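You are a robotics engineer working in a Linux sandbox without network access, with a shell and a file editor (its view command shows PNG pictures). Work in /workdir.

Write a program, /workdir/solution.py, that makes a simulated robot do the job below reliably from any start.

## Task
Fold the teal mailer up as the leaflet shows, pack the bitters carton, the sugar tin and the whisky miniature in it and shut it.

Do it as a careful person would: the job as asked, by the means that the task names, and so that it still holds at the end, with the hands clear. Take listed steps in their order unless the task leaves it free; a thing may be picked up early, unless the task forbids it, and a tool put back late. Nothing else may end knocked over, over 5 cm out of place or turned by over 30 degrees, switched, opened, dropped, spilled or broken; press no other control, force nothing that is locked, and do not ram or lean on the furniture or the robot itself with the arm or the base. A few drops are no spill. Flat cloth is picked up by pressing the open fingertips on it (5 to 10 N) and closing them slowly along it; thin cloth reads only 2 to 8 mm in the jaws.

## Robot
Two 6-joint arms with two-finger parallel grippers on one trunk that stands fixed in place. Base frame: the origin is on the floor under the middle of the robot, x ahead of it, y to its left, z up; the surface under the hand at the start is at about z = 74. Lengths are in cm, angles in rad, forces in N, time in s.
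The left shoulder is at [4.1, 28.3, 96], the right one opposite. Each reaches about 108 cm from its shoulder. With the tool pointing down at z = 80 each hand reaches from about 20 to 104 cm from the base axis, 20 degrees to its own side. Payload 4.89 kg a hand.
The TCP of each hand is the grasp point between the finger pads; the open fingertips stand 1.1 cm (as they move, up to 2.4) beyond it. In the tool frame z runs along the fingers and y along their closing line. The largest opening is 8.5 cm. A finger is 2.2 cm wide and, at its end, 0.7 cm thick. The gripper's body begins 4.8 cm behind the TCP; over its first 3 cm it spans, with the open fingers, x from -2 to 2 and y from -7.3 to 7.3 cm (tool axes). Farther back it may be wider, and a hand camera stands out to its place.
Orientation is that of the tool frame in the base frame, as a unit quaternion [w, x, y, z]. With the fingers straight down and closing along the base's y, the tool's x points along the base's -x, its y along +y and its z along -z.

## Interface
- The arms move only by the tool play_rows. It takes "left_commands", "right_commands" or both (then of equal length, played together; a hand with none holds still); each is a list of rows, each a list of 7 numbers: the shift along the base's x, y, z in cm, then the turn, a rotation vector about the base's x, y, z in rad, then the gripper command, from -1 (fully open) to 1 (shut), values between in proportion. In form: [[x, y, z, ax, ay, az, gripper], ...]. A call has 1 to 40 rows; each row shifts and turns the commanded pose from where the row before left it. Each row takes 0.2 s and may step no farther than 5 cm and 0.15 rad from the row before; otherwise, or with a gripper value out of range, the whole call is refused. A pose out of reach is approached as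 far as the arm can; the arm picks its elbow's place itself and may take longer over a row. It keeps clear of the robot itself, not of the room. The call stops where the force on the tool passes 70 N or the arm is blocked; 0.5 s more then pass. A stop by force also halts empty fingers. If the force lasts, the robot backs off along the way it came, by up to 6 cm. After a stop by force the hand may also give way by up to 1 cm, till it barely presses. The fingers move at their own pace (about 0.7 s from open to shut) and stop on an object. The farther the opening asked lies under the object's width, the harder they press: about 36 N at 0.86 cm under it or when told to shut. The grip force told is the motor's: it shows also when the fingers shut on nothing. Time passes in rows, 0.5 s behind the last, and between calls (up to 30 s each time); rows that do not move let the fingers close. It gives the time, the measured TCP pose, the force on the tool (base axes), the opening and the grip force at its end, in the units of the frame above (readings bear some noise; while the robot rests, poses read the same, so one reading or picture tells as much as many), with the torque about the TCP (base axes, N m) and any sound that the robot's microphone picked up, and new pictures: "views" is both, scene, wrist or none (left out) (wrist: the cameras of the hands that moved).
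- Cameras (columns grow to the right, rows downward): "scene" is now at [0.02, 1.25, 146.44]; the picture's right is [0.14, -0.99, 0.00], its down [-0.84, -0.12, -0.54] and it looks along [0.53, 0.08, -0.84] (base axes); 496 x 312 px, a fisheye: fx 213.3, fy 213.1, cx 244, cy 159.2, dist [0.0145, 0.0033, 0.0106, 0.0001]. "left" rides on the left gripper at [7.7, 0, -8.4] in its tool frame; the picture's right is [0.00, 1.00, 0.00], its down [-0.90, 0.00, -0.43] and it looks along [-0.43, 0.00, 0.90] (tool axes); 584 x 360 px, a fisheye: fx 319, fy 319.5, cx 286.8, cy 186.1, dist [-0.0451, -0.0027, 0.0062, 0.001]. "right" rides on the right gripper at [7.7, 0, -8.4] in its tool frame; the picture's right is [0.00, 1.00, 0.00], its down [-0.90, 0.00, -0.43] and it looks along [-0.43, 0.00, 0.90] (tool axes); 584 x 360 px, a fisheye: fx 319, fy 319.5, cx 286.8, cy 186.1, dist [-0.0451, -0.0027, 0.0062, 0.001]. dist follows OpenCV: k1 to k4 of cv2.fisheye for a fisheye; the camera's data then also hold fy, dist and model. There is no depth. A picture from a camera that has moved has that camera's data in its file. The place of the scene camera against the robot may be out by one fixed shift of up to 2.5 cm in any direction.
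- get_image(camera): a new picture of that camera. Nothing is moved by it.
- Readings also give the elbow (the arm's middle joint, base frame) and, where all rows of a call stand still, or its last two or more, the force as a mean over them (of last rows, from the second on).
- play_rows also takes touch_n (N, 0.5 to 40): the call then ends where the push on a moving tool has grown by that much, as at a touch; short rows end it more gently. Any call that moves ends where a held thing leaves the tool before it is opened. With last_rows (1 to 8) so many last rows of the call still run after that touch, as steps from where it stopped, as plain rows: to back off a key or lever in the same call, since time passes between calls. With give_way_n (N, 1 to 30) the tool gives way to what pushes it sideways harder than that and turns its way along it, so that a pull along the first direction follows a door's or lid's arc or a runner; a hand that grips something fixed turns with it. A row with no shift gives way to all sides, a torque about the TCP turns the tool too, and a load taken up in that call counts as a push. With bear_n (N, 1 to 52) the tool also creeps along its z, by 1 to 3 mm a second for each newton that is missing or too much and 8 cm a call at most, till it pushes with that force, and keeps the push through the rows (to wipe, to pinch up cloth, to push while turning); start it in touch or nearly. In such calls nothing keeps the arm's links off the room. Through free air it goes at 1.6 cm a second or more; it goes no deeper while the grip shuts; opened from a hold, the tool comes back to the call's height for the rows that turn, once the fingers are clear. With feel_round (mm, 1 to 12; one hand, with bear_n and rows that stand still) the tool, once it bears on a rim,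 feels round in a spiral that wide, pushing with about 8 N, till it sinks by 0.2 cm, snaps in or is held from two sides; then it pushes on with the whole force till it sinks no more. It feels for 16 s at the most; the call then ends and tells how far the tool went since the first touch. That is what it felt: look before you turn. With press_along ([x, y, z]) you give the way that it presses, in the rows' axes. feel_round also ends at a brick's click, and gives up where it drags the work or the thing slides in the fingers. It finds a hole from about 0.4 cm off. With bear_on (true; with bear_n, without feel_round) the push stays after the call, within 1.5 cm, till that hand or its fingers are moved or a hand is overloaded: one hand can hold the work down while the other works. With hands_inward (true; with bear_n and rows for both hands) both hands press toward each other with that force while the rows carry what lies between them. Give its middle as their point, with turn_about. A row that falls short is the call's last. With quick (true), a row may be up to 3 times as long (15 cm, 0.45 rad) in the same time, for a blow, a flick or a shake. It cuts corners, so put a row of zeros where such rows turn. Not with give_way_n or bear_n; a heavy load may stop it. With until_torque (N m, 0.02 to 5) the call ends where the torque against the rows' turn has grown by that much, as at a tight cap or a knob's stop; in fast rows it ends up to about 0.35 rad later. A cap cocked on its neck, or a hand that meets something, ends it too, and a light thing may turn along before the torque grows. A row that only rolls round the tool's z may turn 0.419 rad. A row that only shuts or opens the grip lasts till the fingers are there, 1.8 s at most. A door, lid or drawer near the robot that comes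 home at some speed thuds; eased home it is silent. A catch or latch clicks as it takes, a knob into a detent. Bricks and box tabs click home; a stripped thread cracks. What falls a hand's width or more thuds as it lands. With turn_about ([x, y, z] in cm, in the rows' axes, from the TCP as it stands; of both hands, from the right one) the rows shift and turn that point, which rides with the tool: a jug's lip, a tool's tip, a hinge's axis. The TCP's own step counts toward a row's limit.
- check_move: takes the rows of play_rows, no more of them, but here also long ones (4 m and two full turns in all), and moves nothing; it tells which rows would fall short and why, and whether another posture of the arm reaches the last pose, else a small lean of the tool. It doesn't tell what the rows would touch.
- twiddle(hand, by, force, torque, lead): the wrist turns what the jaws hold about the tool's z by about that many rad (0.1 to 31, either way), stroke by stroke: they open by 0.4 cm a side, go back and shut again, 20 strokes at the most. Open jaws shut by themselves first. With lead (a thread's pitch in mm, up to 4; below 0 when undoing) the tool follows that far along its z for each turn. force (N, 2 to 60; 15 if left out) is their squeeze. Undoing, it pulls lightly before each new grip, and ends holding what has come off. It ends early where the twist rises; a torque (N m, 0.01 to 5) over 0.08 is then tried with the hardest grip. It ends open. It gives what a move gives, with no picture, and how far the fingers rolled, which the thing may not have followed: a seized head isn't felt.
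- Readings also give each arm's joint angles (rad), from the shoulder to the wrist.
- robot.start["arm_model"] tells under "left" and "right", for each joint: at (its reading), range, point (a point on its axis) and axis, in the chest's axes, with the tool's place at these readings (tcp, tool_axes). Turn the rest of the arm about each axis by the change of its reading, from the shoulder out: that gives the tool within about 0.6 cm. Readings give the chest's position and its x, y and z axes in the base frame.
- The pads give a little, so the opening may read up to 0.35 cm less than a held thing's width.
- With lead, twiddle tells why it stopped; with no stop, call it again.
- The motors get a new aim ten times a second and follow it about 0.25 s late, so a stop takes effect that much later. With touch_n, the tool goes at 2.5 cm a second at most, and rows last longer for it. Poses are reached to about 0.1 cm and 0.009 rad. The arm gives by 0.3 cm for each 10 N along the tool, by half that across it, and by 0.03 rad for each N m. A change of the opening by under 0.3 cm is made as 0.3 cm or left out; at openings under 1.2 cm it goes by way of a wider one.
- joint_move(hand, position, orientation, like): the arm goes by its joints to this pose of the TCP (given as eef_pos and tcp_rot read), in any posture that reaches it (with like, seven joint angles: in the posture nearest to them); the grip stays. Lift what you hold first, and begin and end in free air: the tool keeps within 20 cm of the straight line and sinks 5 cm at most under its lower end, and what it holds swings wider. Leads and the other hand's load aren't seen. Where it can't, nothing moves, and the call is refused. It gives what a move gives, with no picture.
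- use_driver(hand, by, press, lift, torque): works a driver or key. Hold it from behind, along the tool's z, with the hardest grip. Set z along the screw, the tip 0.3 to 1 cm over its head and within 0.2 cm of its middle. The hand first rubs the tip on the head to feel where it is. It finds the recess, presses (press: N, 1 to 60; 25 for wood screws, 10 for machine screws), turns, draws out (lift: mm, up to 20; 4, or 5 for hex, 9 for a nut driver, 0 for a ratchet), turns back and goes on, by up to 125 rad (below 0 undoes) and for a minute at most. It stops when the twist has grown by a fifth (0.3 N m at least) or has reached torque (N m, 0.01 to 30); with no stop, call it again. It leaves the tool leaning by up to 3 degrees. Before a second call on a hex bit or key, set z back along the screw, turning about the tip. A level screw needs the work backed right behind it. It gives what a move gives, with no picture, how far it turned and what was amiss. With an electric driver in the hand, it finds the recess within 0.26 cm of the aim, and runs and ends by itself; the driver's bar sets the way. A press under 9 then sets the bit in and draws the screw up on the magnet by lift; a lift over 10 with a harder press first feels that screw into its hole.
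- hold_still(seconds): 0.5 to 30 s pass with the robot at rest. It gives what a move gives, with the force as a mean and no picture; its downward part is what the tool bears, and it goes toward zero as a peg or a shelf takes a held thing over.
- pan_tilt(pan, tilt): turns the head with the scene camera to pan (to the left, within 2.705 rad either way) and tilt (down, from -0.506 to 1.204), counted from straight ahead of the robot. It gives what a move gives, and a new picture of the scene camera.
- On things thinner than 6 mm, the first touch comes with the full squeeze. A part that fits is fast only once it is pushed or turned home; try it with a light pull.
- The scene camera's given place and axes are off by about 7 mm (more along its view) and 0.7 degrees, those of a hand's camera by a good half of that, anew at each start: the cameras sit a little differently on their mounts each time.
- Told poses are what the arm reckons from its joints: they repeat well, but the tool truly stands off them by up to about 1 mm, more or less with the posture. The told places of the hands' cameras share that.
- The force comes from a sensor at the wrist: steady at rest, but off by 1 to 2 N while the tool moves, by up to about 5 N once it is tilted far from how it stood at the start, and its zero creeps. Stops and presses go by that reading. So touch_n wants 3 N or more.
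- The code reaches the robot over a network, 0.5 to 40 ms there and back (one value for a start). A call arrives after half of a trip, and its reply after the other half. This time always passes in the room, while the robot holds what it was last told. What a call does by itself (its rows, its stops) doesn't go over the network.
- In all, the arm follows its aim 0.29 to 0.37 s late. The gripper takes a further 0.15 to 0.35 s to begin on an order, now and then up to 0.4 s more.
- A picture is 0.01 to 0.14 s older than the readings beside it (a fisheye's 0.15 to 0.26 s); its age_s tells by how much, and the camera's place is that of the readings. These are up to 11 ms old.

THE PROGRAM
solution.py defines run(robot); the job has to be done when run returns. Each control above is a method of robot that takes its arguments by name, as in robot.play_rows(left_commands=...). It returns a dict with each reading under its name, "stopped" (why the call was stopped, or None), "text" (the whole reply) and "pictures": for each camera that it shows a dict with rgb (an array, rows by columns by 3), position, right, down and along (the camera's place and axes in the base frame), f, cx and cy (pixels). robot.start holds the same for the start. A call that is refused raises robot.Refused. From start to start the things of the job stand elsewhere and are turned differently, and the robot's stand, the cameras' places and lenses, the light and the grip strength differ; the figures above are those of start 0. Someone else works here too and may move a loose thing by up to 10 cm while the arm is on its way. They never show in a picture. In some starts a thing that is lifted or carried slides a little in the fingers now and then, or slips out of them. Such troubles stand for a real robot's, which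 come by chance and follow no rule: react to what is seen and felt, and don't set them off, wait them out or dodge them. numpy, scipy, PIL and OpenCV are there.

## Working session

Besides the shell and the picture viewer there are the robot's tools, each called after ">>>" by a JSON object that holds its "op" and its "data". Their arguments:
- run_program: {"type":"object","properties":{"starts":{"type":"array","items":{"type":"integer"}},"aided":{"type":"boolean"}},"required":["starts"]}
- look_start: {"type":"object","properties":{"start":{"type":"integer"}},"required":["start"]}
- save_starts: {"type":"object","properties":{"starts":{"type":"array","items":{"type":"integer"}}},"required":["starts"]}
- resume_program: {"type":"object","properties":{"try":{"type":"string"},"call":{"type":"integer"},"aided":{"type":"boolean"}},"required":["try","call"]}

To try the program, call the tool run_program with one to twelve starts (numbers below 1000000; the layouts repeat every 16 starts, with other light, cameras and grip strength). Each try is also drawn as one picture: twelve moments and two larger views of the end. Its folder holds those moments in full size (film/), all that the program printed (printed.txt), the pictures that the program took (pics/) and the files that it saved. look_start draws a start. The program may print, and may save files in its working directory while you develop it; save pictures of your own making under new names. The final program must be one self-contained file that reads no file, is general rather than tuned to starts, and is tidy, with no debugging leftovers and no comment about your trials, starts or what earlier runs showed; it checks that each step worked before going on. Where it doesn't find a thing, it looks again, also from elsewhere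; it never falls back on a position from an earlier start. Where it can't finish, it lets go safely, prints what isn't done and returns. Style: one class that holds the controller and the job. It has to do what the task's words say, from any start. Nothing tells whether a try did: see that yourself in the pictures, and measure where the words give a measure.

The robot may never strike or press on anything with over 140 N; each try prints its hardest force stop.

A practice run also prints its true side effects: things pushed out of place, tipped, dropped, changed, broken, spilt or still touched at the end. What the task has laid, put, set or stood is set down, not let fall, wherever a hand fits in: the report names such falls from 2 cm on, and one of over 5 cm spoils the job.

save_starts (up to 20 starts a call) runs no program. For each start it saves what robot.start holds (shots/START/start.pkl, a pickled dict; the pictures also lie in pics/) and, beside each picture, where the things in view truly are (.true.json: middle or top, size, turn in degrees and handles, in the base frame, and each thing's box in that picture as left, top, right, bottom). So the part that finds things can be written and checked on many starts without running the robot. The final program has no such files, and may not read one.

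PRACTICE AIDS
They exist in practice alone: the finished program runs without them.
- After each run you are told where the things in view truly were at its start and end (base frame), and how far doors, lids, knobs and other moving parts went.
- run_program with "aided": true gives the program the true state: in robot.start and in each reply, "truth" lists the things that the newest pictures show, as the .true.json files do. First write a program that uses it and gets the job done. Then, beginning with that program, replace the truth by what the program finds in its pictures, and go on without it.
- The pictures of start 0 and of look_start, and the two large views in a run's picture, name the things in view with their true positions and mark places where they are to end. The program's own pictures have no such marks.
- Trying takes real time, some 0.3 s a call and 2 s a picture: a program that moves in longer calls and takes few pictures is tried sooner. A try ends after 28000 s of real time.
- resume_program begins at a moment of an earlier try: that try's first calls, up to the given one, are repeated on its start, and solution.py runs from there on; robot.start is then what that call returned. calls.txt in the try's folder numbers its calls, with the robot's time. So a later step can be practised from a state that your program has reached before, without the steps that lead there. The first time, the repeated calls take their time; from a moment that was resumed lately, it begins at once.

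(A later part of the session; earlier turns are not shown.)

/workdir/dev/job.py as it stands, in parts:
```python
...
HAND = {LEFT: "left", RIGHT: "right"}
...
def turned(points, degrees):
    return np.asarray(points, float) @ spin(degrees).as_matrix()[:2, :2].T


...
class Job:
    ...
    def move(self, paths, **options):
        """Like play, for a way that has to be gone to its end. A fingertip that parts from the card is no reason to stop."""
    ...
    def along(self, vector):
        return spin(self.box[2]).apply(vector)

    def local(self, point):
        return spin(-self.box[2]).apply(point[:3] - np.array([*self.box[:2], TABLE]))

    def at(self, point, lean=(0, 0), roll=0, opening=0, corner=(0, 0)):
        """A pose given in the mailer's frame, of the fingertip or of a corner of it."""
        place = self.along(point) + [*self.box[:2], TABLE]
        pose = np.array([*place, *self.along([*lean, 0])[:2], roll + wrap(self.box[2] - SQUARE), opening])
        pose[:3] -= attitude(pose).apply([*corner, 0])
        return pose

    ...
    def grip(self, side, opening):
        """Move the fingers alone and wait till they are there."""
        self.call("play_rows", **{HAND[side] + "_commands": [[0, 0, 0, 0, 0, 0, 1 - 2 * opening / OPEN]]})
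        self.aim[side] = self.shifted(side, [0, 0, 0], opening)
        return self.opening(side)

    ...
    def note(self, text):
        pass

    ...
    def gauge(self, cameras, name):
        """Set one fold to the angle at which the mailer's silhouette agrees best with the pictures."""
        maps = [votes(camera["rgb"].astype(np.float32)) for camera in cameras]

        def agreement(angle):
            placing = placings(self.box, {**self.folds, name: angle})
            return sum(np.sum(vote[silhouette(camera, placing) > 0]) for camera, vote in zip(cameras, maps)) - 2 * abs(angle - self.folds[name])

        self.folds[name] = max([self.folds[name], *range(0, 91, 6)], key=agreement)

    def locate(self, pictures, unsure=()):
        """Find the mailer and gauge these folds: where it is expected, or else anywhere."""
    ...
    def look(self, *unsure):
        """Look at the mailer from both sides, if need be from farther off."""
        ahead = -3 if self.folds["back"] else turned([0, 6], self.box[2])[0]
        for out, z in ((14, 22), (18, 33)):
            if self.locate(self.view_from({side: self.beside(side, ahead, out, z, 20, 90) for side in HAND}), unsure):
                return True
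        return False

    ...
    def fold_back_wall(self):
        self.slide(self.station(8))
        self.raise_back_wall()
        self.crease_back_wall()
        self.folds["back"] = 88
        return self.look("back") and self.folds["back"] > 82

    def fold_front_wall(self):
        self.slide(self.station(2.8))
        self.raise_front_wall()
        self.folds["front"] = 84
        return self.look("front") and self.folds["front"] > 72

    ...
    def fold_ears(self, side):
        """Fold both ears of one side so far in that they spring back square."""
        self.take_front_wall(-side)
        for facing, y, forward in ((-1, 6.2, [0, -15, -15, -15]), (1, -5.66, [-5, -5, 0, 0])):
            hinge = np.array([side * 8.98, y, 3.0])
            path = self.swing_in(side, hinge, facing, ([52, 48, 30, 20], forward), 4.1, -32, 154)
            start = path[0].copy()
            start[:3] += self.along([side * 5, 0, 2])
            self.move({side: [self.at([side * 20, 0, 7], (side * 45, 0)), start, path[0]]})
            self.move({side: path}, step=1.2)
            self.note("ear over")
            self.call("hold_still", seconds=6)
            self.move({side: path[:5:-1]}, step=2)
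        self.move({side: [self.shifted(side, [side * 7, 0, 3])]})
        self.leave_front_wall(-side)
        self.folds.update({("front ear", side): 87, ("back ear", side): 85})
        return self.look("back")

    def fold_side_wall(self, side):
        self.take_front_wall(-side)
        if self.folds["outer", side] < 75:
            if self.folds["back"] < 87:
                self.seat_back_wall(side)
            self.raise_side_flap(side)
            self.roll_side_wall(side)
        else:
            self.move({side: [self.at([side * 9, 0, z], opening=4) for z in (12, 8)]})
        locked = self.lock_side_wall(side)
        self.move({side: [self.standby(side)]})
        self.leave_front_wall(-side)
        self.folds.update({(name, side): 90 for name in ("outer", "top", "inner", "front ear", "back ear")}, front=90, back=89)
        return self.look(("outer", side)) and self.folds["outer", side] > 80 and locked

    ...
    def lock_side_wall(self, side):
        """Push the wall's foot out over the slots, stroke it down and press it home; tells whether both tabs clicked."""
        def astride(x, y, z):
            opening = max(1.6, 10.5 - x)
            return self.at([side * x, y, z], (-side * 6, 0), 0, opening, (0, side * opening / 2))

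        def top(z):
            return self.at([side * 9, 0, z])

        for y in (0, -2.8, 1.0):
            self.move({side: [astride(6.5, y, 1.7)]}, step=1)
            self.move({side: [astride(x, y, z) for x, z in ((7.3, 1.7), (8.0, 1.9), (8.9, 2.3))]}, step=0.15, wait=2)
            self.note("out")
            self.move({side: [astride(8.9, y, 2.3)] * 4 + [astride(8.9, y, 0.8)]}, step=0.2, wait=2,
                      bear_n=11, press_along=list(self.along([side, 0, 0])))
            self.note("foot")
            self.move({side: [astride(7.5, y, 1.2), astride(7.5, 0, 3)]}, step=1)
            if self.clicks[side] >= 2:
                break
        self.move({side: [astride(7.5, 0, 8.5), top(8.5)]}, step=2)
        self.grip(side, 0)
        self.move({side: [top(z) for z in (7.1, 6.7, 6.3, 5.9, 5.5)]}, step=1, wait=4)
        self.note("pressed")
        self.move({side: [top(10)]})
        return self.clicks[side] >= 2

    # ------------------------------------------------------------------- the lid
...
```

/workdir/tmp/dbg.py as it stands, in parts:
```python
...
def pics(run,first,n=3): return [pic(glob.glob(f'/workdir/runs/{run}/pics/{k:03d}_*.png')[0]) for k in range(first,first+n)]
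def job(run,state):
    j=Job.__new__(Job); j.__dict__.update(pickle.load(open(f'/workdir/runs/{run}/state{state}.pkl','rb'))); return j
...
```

View /workdir/tmp/o.png

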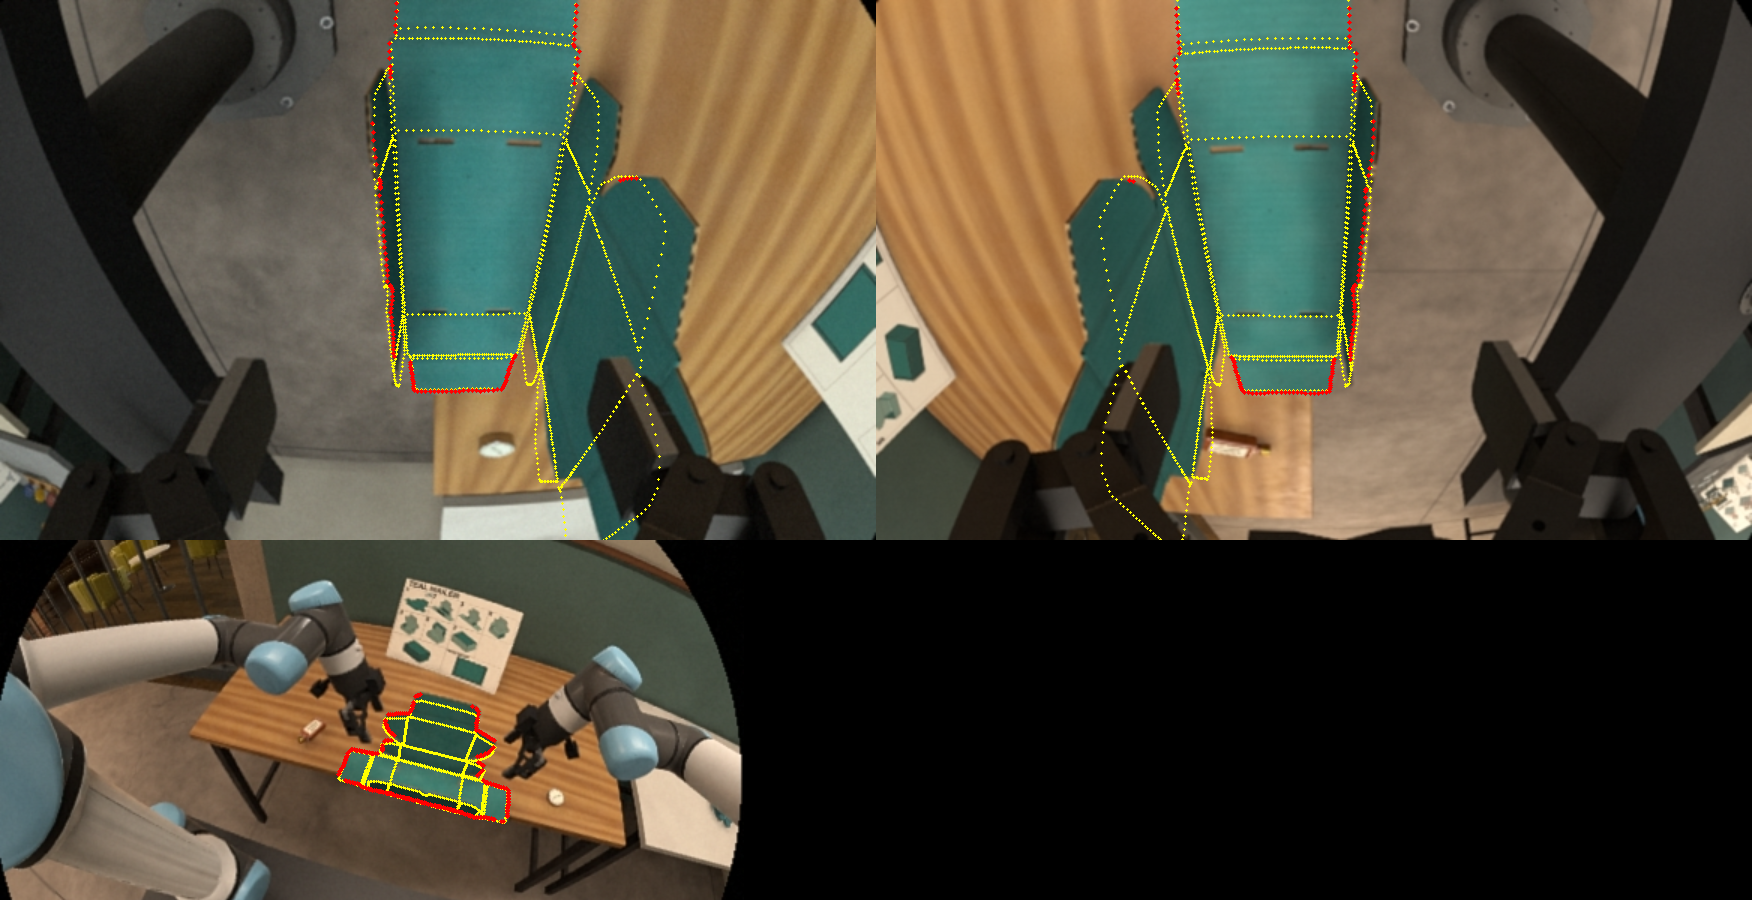

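```bash
cd /workdir; python3 - <<'E'
s=open('dev/job.py').read()
def rep(a,b):
    global s
    assert s.count(a)==1,(s.count(a),a)
    s=s.replace(a,b)
rep("*range(0, 91, 6)], key","0, *range(5, 90, 6)], key")
rep('''        ahead = -3 if self.folds["back"] else turned([0, 6], self.box[2])[0]
''','''        ahead = -3 if self.folds["back"] else turned([0, 6], self.box[2])[0]
        if self.folds["back"] and self.folds["front"] != 90:
            unsure = dict.fromkeys(["back", *unsure])
''')
rep('''        self.folds["back"] = 88
        return self.look("back") and''','''        self.folds.update({("back ear", side): -12 for side in HAND}, back=88)
        return self.look() and''')
rep('''        self.folds["front"] = 84
''','''        self.folds.update({("front ear", side): -7 for side in HAND}, front=85)
''')
rep('''("back ear", side): 85})
        return self.look("back")''','''("back ear", side): 85})
        return self.look()''')
rep('''        for y in (0, -2.8, 1.0):
            self.move({side: [astride(6.5, y, 1.7)]}, step=1)
''','''        for y in (0, -2.8, 1.0):
            self.move({side: [astride(6.5, y, self.local(self.aim[side])[2]), astride(6.5, y, 1.7)]}, step=2)
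''')
rep("bear_n=11, press_along=list(self.along([side, 0, 0])))","bear_n=14, press_along=list(self.along([side, 0, 0])))")
rep('''            self.move({side: [astride(7.5, y, 1.2), astride(7.5, 0, 3)]}, step=1)
            if self.clicks[side] >= 2:
                break
        self.move({side: [astride(7.5, 0, 8.5), top(8.5)]}, step=2)
        self.grip(side, 0)
        self.move({side: [top(z) for z in (7.1, 6.7, 6.3, 5.9, 5.5)]}, step=1, wait=4)
        self.note("pressed")
        self.move({side: [top(10)]})
        return self.clicks[side] >= 2
''','''            self.move({side: [astride(7.5, y, 1.2), astride(7.5, 0, 8.5), top(8.5)]}, step=2)
            self.grip(side, 0)
            self.move({side: [top(z) for z in (7.1, 6.7, 6.3, 5.9, 5.5)]}, step=1, wait=4)
            self.note("pressed")
            self.move({side: [top(9.5)]}, wait=2)
            if self.clicks[side] >= 2:
                return True
        return False
''')
rep('''        else:
            self.move({side: [self.at([side * 9, 0, z], opening=4) for z in (12, 8)]})
''','''        else:
            self.move({side: [self.at([side * 9, 0, 12], opening=4)]})
''')
open('dev/job.py','w').write(s)
E
python3 - <<'E'
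import sys; sys.path.insert(0,'/workdir/tmp')
from dbg import *
j=job('046_start12',116); ps=pics('046_start12',134)
j.folds.update({("back ear", side): -12 for side in HAND}, back=88); j.folds.update({("front ear", side): -7 for side in HAND}, front=85)
print(j.locate(ps,['back','front']),j.share,j.box,{k:round(v) for k,v in j.folds.items() if v})
E
for k in 4 13 10; do echo == $k; grep -E "hover|low|held|down|inside" runs/046_start$k/log.txt | sed -E 's/ (F|B|[LR](O|T|I|Be|Fe))=[0-9]+//g; s/ true-/ t/' | cut -c1-190; done
```

```text
True 0.8980827447023209 [ 45.85   0.12 -90.2 ] {'front': 85, 'back': 83, ('front ear', -1): -6, ('back ear', -1): -12, ('front ear', 1): -7, ('back ear', 1): -16}
== 4
[18] hover bitters carton [ 74.33 -40.99 12. ] 1.03: r[-27.4 7.01 9.96]F[ 0. -0. -0.]w6.0 t[-0. -0. -0.4]
[20] low [ 74.08 -41.07 12. ] 0.99: r[-27.5 9.24 3.23]F[-1. -0. 0.]w6.0 t[-0. -0. -0.4]
[30] hover whisky miniature [ 79.83 23.16 324. ] 1.02: l[ 23.93 -28.41 9.92]F[0. 0. 0.]w7.0 t[-0. -0. -0.4]
[32] low [ 79.83 23.24 325. ] 0.99: l[ 24.3 -28.5 3.1]F[1. 1. 0.]w7.0 t[-0. -0. -0.4]
[110] held: l[-3.75 26.07 6.02]F[-2. -1. -1.]w8.5 r[ 2.59 -3.2 1.03]F[ 6. 2. 23.]w8.5 t[-0.1 -0.1 -0.6] Lid=5
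[206] ! stopped in row 3 (right hand): the held thing left the tool; the commanded pose is now the measured one
[208] ! heard: click, click | stopped in row 8 (right hand): the held thing left the tool; the commanded pose is now the measured one
[213] ! stopped in row 1 (right hand): the held thing left the tool; the commanded pose is now the measured one
[217] ! stopped in row 3 (right hand): the held thing left the tool; the commanded pose is now the measured one
[239] ! stopped in row 16 (left hand): the held thing left the tool; the commanded pose is now the measured one
[267] hover sugar tin [ 61.75 -54. 0. ] 0.98: r[54.51 3. 9.97]F[1. 0. 1.]w7.8 t[-0.1 -0. 0. ]
[269] low [ 61.66 -54. 0. ] 0.97: r[54.48 0.51 3.22]F[1. 0. 0.]w7.8 t[-0.1 -0. 0. ]
[277] held [57.08 -1.45 0. ] 0.72 grip [0.17 0. ]: r[ 1.94 -3.17 8.42]F[ 2. 0. -0.]w5.2
[279] down 0.07: r[ 1.94 -1.91 0.9 ]F[ 1. 0. -0.]w5.2 t[-0.1 -0.1 0.1] sug@[ 2. -2.1 1.4]/31
[283] inside [ 1.8 -1.95] 0.97: r[ 0.03 0.74 13.01]F[ 1. -1. -0.]w8.5 t[-0.1 -0.1 0.1] sug@[ 2. -2.1 1.2]/30
[289] inside [ 4.72 -1.99] 0.93: r[ 0.09 0.81 12.99]F[ 1. -1. 0.]w8.5 t[-0.1 -0.1 0.1] sug@[ 4.9 -2.2 1.2]/26
[292] hover bitters carton [ 74. -46. 0.] 1.03: r[46.84 15.3 10.06]F[1. 0. 0.]w6.0 t[-0.1 -0.1 0.1] sug@[ 4.9 -2.2 1.2]/26
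[294] low [ 73.75 -46. 0. ] 0.99: r[46.76 12.79 3.24]F[0. 0. 0.]w6.0 t[-0.1 -0.1 0.1] sug@[ 4.9 -2.2 1.2]/26
[302] held [59.27 3.06 0. ] 0.91 grip [0.17 0. ]: r[-2.49 -0.91 8.35]F[ 1. 0. -1.]w3.4
[304] down -0.01: r[-2.54 0.32 0.82]F[1. 0. 0.]w3.4 t[-0.1 -0.1 0.2] bit@[-2.5 0.3 1.2]/0 sug@[ 5. -2.2 1.2]/26
[308] inside [-2.49 0.45] 1.03: r[ 0.11 0.76 13.08]F[1. 0. 0.]w8.5 t[-0.1 -0.1 0.2] bit@[-2.5 0.3 1.2]/0 sug@[ 5. -2.2 1.2]/26
[314] inside [-5.42 0.33] 1.00: r[ 0.06 0.69 13.05]F[0. 0. 0.]w8.5 t[-0.1 -0.1 0.2] bit@[-5.5 0.3 1.2]/1 sug@[ 5. -2.2 1.2]/26
[317] hover whisky miniature [81. 32. 0.] 1.10: l[-31.29 24.51 9.96]F[ 0. -0. -0.]w7.0 t[-0.1 -0.1 0.2] bit@[-5.5 0.3 1.2]/1 sug@[ 5. -2.2 1.2]/26
[319] low [80.91 32.08 1. ] 1.05: l[-31.3 22.05 3.17]F[-0. 0. 0.]w7.0 t[-0.1 -0.1 0.2] bit@[-5.5 0.3 1.2]/1 sug@[ 5. -2.2 1.2]/26
[327] held [59.6 1.09 2. ] 0.85 grip [1. 0.]: l[-0.77 0.21 8.39]F[ 0. -0. -2.]w4.4
[329] down -0.02: l[-0.6 1.31 0.81]F[-0. -0. -1.]w4.4 t[-0.1 0.1 -0.1] whi@[-0.6 0.2 1.4]/-0 bit@[-5.8 0.3 1.2]/1 sug@[ 4.8 -2.2 1.2]/26
[333] inside [-0.5 0.26] 0.95: l[-0.08 0.83 13.04]F[-0. -0. -0.]w8.5 t[-0. 0.1 -0.1] whi@[-0.6 0.2 1.3]/1 bit@[-6.3 0.2 1.2]/2 sug@[ 4.8 -2.2 1.2]/26
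[379] ! stopped in row 6 (right hand): the held thing left the tool; the commanded pose is now the measured one
== 13
[18] hover whisky miniature [ 72.71 19.37 134. ] 0.92: l[-22.15 30.59 9.99]F[-0. 0. -0.]w7.1 t[ 0. -0. -0.4]
[20] low [ 72.71 19.45 133. ] 0.91: l[-24.31 30.43 3.14]F[1. 0. 0.]w7.1 t[ 0. -0. -0.4]
[56] held: l[-3.64 26.25 5.94]F[-2. -3. -1.]w8.3 r[ 2.36 -3.26 1. ]F[ 0. 2. 24.]w8.5 t[ 0. -0. 0.2] Lid=5
[144] ! stopped in row 16 (right hand): the held thing left the tool; the commanded pose is now the measured one
[174] ! stopped in row 16 (left hand): the held thing left the tool; the commanded pose is now the measured one
[196] hover sugar tin [ 57.73 -45.37 0. ] 1.00: r[45.35 5.12 10.09]F[-0. 1. -0.]w7.9 t[ 0. -0.1 -0. ]
[198] low [ 62.4 -41.54 0. ] 0.89: r[45.47 2.68 3.29]F[ 0. 0. -0.]w7.9 t[ 0. -0.1 -0. ]
[201] hover sugar tin [ 62.48 -41.37 0. ] 1.01: r[45.53 5.17 10.06]F[-0. 0. -0.]w7.9 t[ 0. -0.1 -0. ]
[203] hover sugar tin [ 62.56 -41.37 0. ] 1.00: r[41.53 9.96 10.07]F[ 0. 0. -0.]w7.9 t[ 0. -0.1 -0. ]
[205] low [ 62.39 -41.37 0. ] 0.98: r[41.49 7.48 3.26]F[-0. 1. -0.]w7.9 t[ 0. -0.1 -0. ]
[213] held [51.87 -1.76 0. ] 0.78 grip [0.08 0. ]: r[ 1.87 -3.25 8.49]F[ 0. 0. -1.]w5.1
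[215] down 0.07: r[ 1.87 -1.96 0.9 ]F[-0. 1. -1.]w5.1 t[-0.1 -0.1 0.2] sug@[ 1.9 -2.2 1.5]/-7
[219] inside [ 1.76 -1.99] 0.98: r[-0.05 0.78 13.05]F[0. 0. 0.]w8.5 t[-0.1 -0.1 0.2] sug@[ 1.9 -2.2 1.2]/-8
[225] inside [ 4.68 -1.99] 0.95: r[-0.03 0.86 13. ]F[ 0. -0. 0.]w8.5 t[-0.1 -0.1 0.2] sug@[ 4.9 -2.2 1.3]/-11
[228] hover bitters carton [ 81.86 -30.18 150. ] 1.00: r[30.82 27.55 10.01]F[0. 0. 0.]w6.0 t[-0. 0. 0.2] sug@[ 4.8 -2.2 1.2]/-11
[230] low [ 81.77 -30.09 150. ] 0.95: r[30.11 26.7 3.25]F[0. 0. 0.]w6.0 t[-0. 0. 0.2] sug@[ 4.8 -2.2 1.2]/-11
[238] held [54.19 2.78 0. ] 0.92 grip [0.17 0. ]: r[-2.63 -0.95 8.37]F[-0. 1. -1.]w3.4
[240] down 0.04: r[-2.67 0.35 0.87]F[-0. 0. -0.]w3.4 t[-0.1 -0. 0.4] bit@[-2.7 0.3 1.2]/-1 sug@[ 4.9 -2.3 1.2]/-11
[244] inside [-2.66 0.48] 0.99: r[-0.05 0.73 13.03]F[-0. 0. 0.]w8.5 t[-0.1 -0. 0.4] bit@[-2.7 0.3 1.2]/-1 sug@[ 4.9 -2.3 1.2]/-11
[250] inside [-5.58 0.46] 0.96: r[-0.08 0.74 12.98]F[-0. 1. 1.]w8.5 t[ 0. -0. 0.4] bit@[-5.8 0.4 1.2]/1 sug@[ 4.9 -2.2 1.2]/-11
[253] hover whisky miniature [ 73. 32.17 180. ] 1.01: l[-32.13 20.82 10.02]F[-1. -1. 0.]w7.1 t[ 0. -0. 0.4] bit@[-5.8 0.4 1.2]/1 sug@[ 4.9 -2.2 1.2]/-11
[255] low [ 72.99 32.17 180. ] 0.96: l[-32.31 18.35 3.27]F[-0. -1. -0.]w7.1 t[ 0. -0. 0.4] bit@[-5.8 0.4 1.2]/1 sug@[ 4.9 -2.2 1.2]/-11
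[263] held [ 54.7 0.94 179. ] 0.87 grip [0.67 0. ]: l[-0.62 0. 8.42]F[-1. -0. -1.]w4.4
[265] down 0.07: l[-0.58 1. 0.9 ]F[-0. -0. -0.]w4.4 t[-0.1 -0.1 0. ] whi@[-0.5 0.1 1.5]/0 bit@[-5.7 0.3 1.2]/1 sug@[ 4.9 -2.3 1.2]/-11
[269] inside [-0.66 0.16] 0.94: l[-0.01 0.77 13.07]F[-1. -1. -1.]w8.5 t[-0.1 -0.1 0. ] whi@[-0.5 0.1 1.3]/0 bit@[-6.2 0.3 1.2]/1 sug@[ 4.9 -2.3 1.2]/-11
[314] ! stopped in row 10 (right hand): the held thing left the tool; the commanded pose is now the measured one
== 10
[35] held: l[-3.77 26.14 5.94]F[-4. 2. -2.]w8.5 r[ 2.54 -3.07 0.96]F[ 3. -2. 24.]w8.5 t[-0.1 0.1 0.3] Lid=5
[177] hover sugar tin [ 60.95 -46.48 0. ] 1.00: r[46.34 2.94 9.91]F[ 0. -1. 1.]w7.8 t[-0. 0.1 0.2]
[179] low [ 60.95 -46.48 0. ] 0.96: r[46.37 0.5 3.15]F[-0. -0. 1.]w7.8 t[-0. 0.1 0.2]
[187] held [57.77 -1.91 0. ] 0.78 grip [-0.42 0. ]: r[ 2.03 -3.22 8.32]F[ 0. -1. -0.]w5.2
[189] down -0.07: r[ 1.85 -2.58 0.76]F[-0. -1. 0.]w5.2 t[-0.1 -0. 0.1] sug@[ 1.8 -2.5 1.4]/78
[193] inside [ 1.83 -2.42] 0.97: r[-0. 0.65 12.99]F[-0. -1. 0.]w8.5 t[-0.1 -0. 0.1] sug@[ 1.8 -2.5 1.2]/79
[199] inside [ 4.67 -2.33] 0.94: r[-0.01 0.7 12.92]F[ 0. -1. 0.]w8.5 t[-0.1 -0. 0.1] sug@[ 4.8 -2.5 1.2]/80
[202] hover bitters carton [ 73.93 -38.02 15. ] 1.02: r[36.89 15.16 9.96]F[-0. -1. 1.]w6.0 t[-0.1 -0. 0.1] sug@[ 4.8 -2.5 1.2]/80
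[204] low [ 73.76 -38.1 15. ] 0.96: r[37.97 13.33 3.16]F[-0. -1. 1.]w6.0 t[-0.1 -0. 0.1] sug@[ 4.8 -2.5 1.2]/80
[212] held [59.63 2.78 -1. ] 0.88 grip [-0. 0.]: r[-2.65 -0.95 8.29]F[ 0. -1. 0.]w3.4
[214] down -0.09: r[-2.68 0.11 0.74]F[-0. -1. 0.]w3.4 t[-0.1 -0. 0.5] bit@[-2.7 0.2 1.2]/-1 sug@[ 4.9 -2.4 1.2]/80
[218] inside [-2.66 0.23] 1.01: r[-0.07 0.66 12.99]F[-0. -1. 1.]w8.5 t[-0.1 -0. 0.5] bit@[-2.7 0.2 1.2]/-1 sug@[ 4.9 -2.4 1.2]/80
[224] inside [-5.5 0.2] 0.97: r[ 0.01 0.79 13.03]F[-1. -1. -0.]w8.5 t[-0.1 -0. 0.5] bit@[-5.7 0.2 1.2]/1 sug@[ 4.9 -2.4 1.2]/80
[227] hover whisky miniature [87.32 27.29 81. ] 1.04: l[-23.96 25.4 10.02]F[-1. -0. 0.]w7.0 t[-0.1 -0. 0.5] bit@[-5.7 0.2 1.2]/1 sug@[ 4.9 -2.4 1.2]/80
[229] low [87.49 27.37 81. ] 1.01: l[-28.41 26.72 3.14]F[0. 0. 1.]w7.0 t[-0.1 -0. 0.5] bit@[-5.7 0.2 1.2]/1 sug@[ 4.9 -2.4 1.2]/80
[237] held [60.22 0.42 -2. ] 0.85 grip [0.59 0. ]: l[-0.76 0.18 8.34]F[-1. -0. -0.]w4.4
[239] down -0.05: l[-0.63 0.9 0.78]F[-0. -0. -1.]w4.4 t[-0.1 0.2 0.4] whi@[-0.7 0.1 1.4]/-1 bit@[-5.9 0.1 1.2]/1 sug@[ 4.7 -2.5 1.2]/80
[243] inside [-0.5 0.25] 0.92: l[-0.06 0.83 13. ]F[-1. -0. -0.]w8.5 t[-0.1 0.2 0.4] whi@[-0.7 0.2 1.3]/-1 bit@[-6.3 0.1 1.2]/1 sug@[ 4.7 -2.5 1.2]/80
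```

```bash
cd /workdir; wc -l dev/job.py; cat solution.py; cat dev/aid.py
```

```text
1153 dev/job.py
import sys; sys.path.insert(0,'/workdir/dev')
from aid import *
def run(robot):
    j=Aid(robot); j.load('/workdir/runs/046_start6/state136.pkl')
    j.run(6,8)
import sys, time, pickle, numpy as np
from job import *
np.set_printoptions(precision=2,suppress=True,linewidth=200)
SH={'front wall':'F','back wall':'B','lid':'Lid','tuck flap':'T','left outer wall':'LO','left wall top':'LT','left inner wall':'LI','right outer wall':'RO','right wall top':'RT','right inner wall':'RI','left front ear':'LFe','right front ear':'RFe','left back ear':'LBe','right back ear':'RBe','left lid wing':'LW','right lid wing':'RW'}
KEY={'front':'F','back':'B','lid':'Lid','flap':'T',**{(n,s):'LR'[s>0]+c for s in HAND for n,c in (('outer','O'),('top','T'),('inner','I'),('front ear','Fe'),('back ear','Be'),('wing','W'))}}
class Counter:
    def __init__(s,r,owner): s.r=r;s.n=0;s.start=r.start;s.Refused=r.Refused;s.o=owner
    def __getattr__(s,k):
        f=getattr(s.r,k)
        def g(**kw):
            s.n+=1;out=f(**kw);s.o.take(out)
            extra=[l for l in out.get('text','').split('\n') if any(w in l for w in('sound','heard','short','blocked','reach','passed','near','left the')) and k!='check_move' and 'row 2 (' not in l]
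            if extra: s.o.say('  ! '+' | '.join(extra)[:130],not any(w in extra[0] for w in ('heard: click','left the tool')))
            return out
        return g
class Aid(Job):
    """loud: 0 = only summary lines on screen (all in log.txt), shots: take pictures at notes"""
    loud=True;tries=1;shots=();far=False
    def __init__(s,robot):
        s.T={};s.log=open('log.txt','w');s.share=s.score=0
        super().__init__(Counter(robot,s));s.take(robot.start)
    def take(s,st): s.T.update({t['name']:t for t in st.get('truth') or []}); s.fresh=getattr(s,'fresh',set())|{t['name'] for t in st.get('truth') or []}
    def say(s,t,force=False):
        t=f"[{s.robot.n}] "+' '.join(t.split())
        s.log.write(t+'\n');s.log.flush()
        if s.loud or force: print(t)
    def truth(s):
        out=''
        if 'teal mailer' in s.fresh:
            m=s.T['teal mailer'];d=np.array([*m['centre'][:2],m['yaw']])-s.box;d[2]=wrap(d[2]);out=f"true-{d.round(1)}"+(f" t{m['tilt']}" if m['tilt'] else '')
        out+=' '+' '.join(f"{v}={s.T['teal mailer '+k]['now']:.0f}" for k,v in SH.items() if 'teal mailer '+k in s.fresh and abs(s.T['teal mailer '+k]['now'])>2.5)
        for n in THINGS:
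            if n in s.fresh and n in s.things:
                t=s.T[n];p=s.local(np.array(t['centre']))
                if abs(p[0])<9 and abs(p[1])<6 and s.folds['front']: out+=f" {n[:3]}@{p.round(1)}/{wrap(t['yaw']-s.box[2]-90,180):.0f}"+(f"t{t['tilt']}" if t['tilt'] else '')
                elif s.far and np.abs(t['centre'][:2]-s.things[n][:2]).max()>.15: out+=f" {n[:3]}-{(t['centre'][:2]-s.things[n][:2]).round(1)}"
        s.fresh=set();return out
    def note(s,text):
        for c in s.shots: s.robot.get_image(camera=c)
        h=' '.join(f"{HAND[k][0]}{s.local(s.measured(k)).round(2)}F{spin(-s.box[2]).apply(s.force(k)).round()}w{s.opening(k):.1f}" for k in HAND if s.aim[k][2]<TABLE+17.9)
        s.say(f'{text}: {h} {s.truth()}')
    def locate(s,pictures,unsure=()):
        ok=super().locate(pictures,unsure)
        s.say(f"seen {ok} {s.share:.2f} {s.box} "+' '.join(f'{KEY[k]}:{v:.0f}' for k,v in s.folds.items() if abs(v)>2 and abs(v-90)>2)+' | '+s.truth(),not ok)
        return ok
    def attempt(s,stage,arguments):
        t=time.time();ok=super().attempt(stage,arguments)
        s.say(f"== {stage.__name__}{arguments} {ok} t={s.state['time_s']:.0f} real {time.time()-t:.0f}",not ok)
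        pickle.dump({k:getattr(s,k) for k in ('aim','mounts','edge','box','folds','things','packed','clicks')},open(f'state{s.robot.n}.pkl','wb'))
        return ok
    def survey(s):
        ok=super().survey();s.say(f"survey {s.share:.2f} edge {s.edge:.1f} {s.box} {s.truth()}",True);return ok
    def load(s,path):
        s.__dict__.update(pickle.load(open(path,'rb')))
    def run(s,first,last):
        allst=list(Job.stages(s))
        for _,st,a in allst[first:last]:
            if not any(s.attempt(st,a) for _ in range(s.tries)): return
        s.say('END '+s.truth()+' '+' '.join(f"{n[:3]}@{s.local(np.array(s.T[n]['centre'])).round(1)}" for n in THINGS if n in s.T),True)
```

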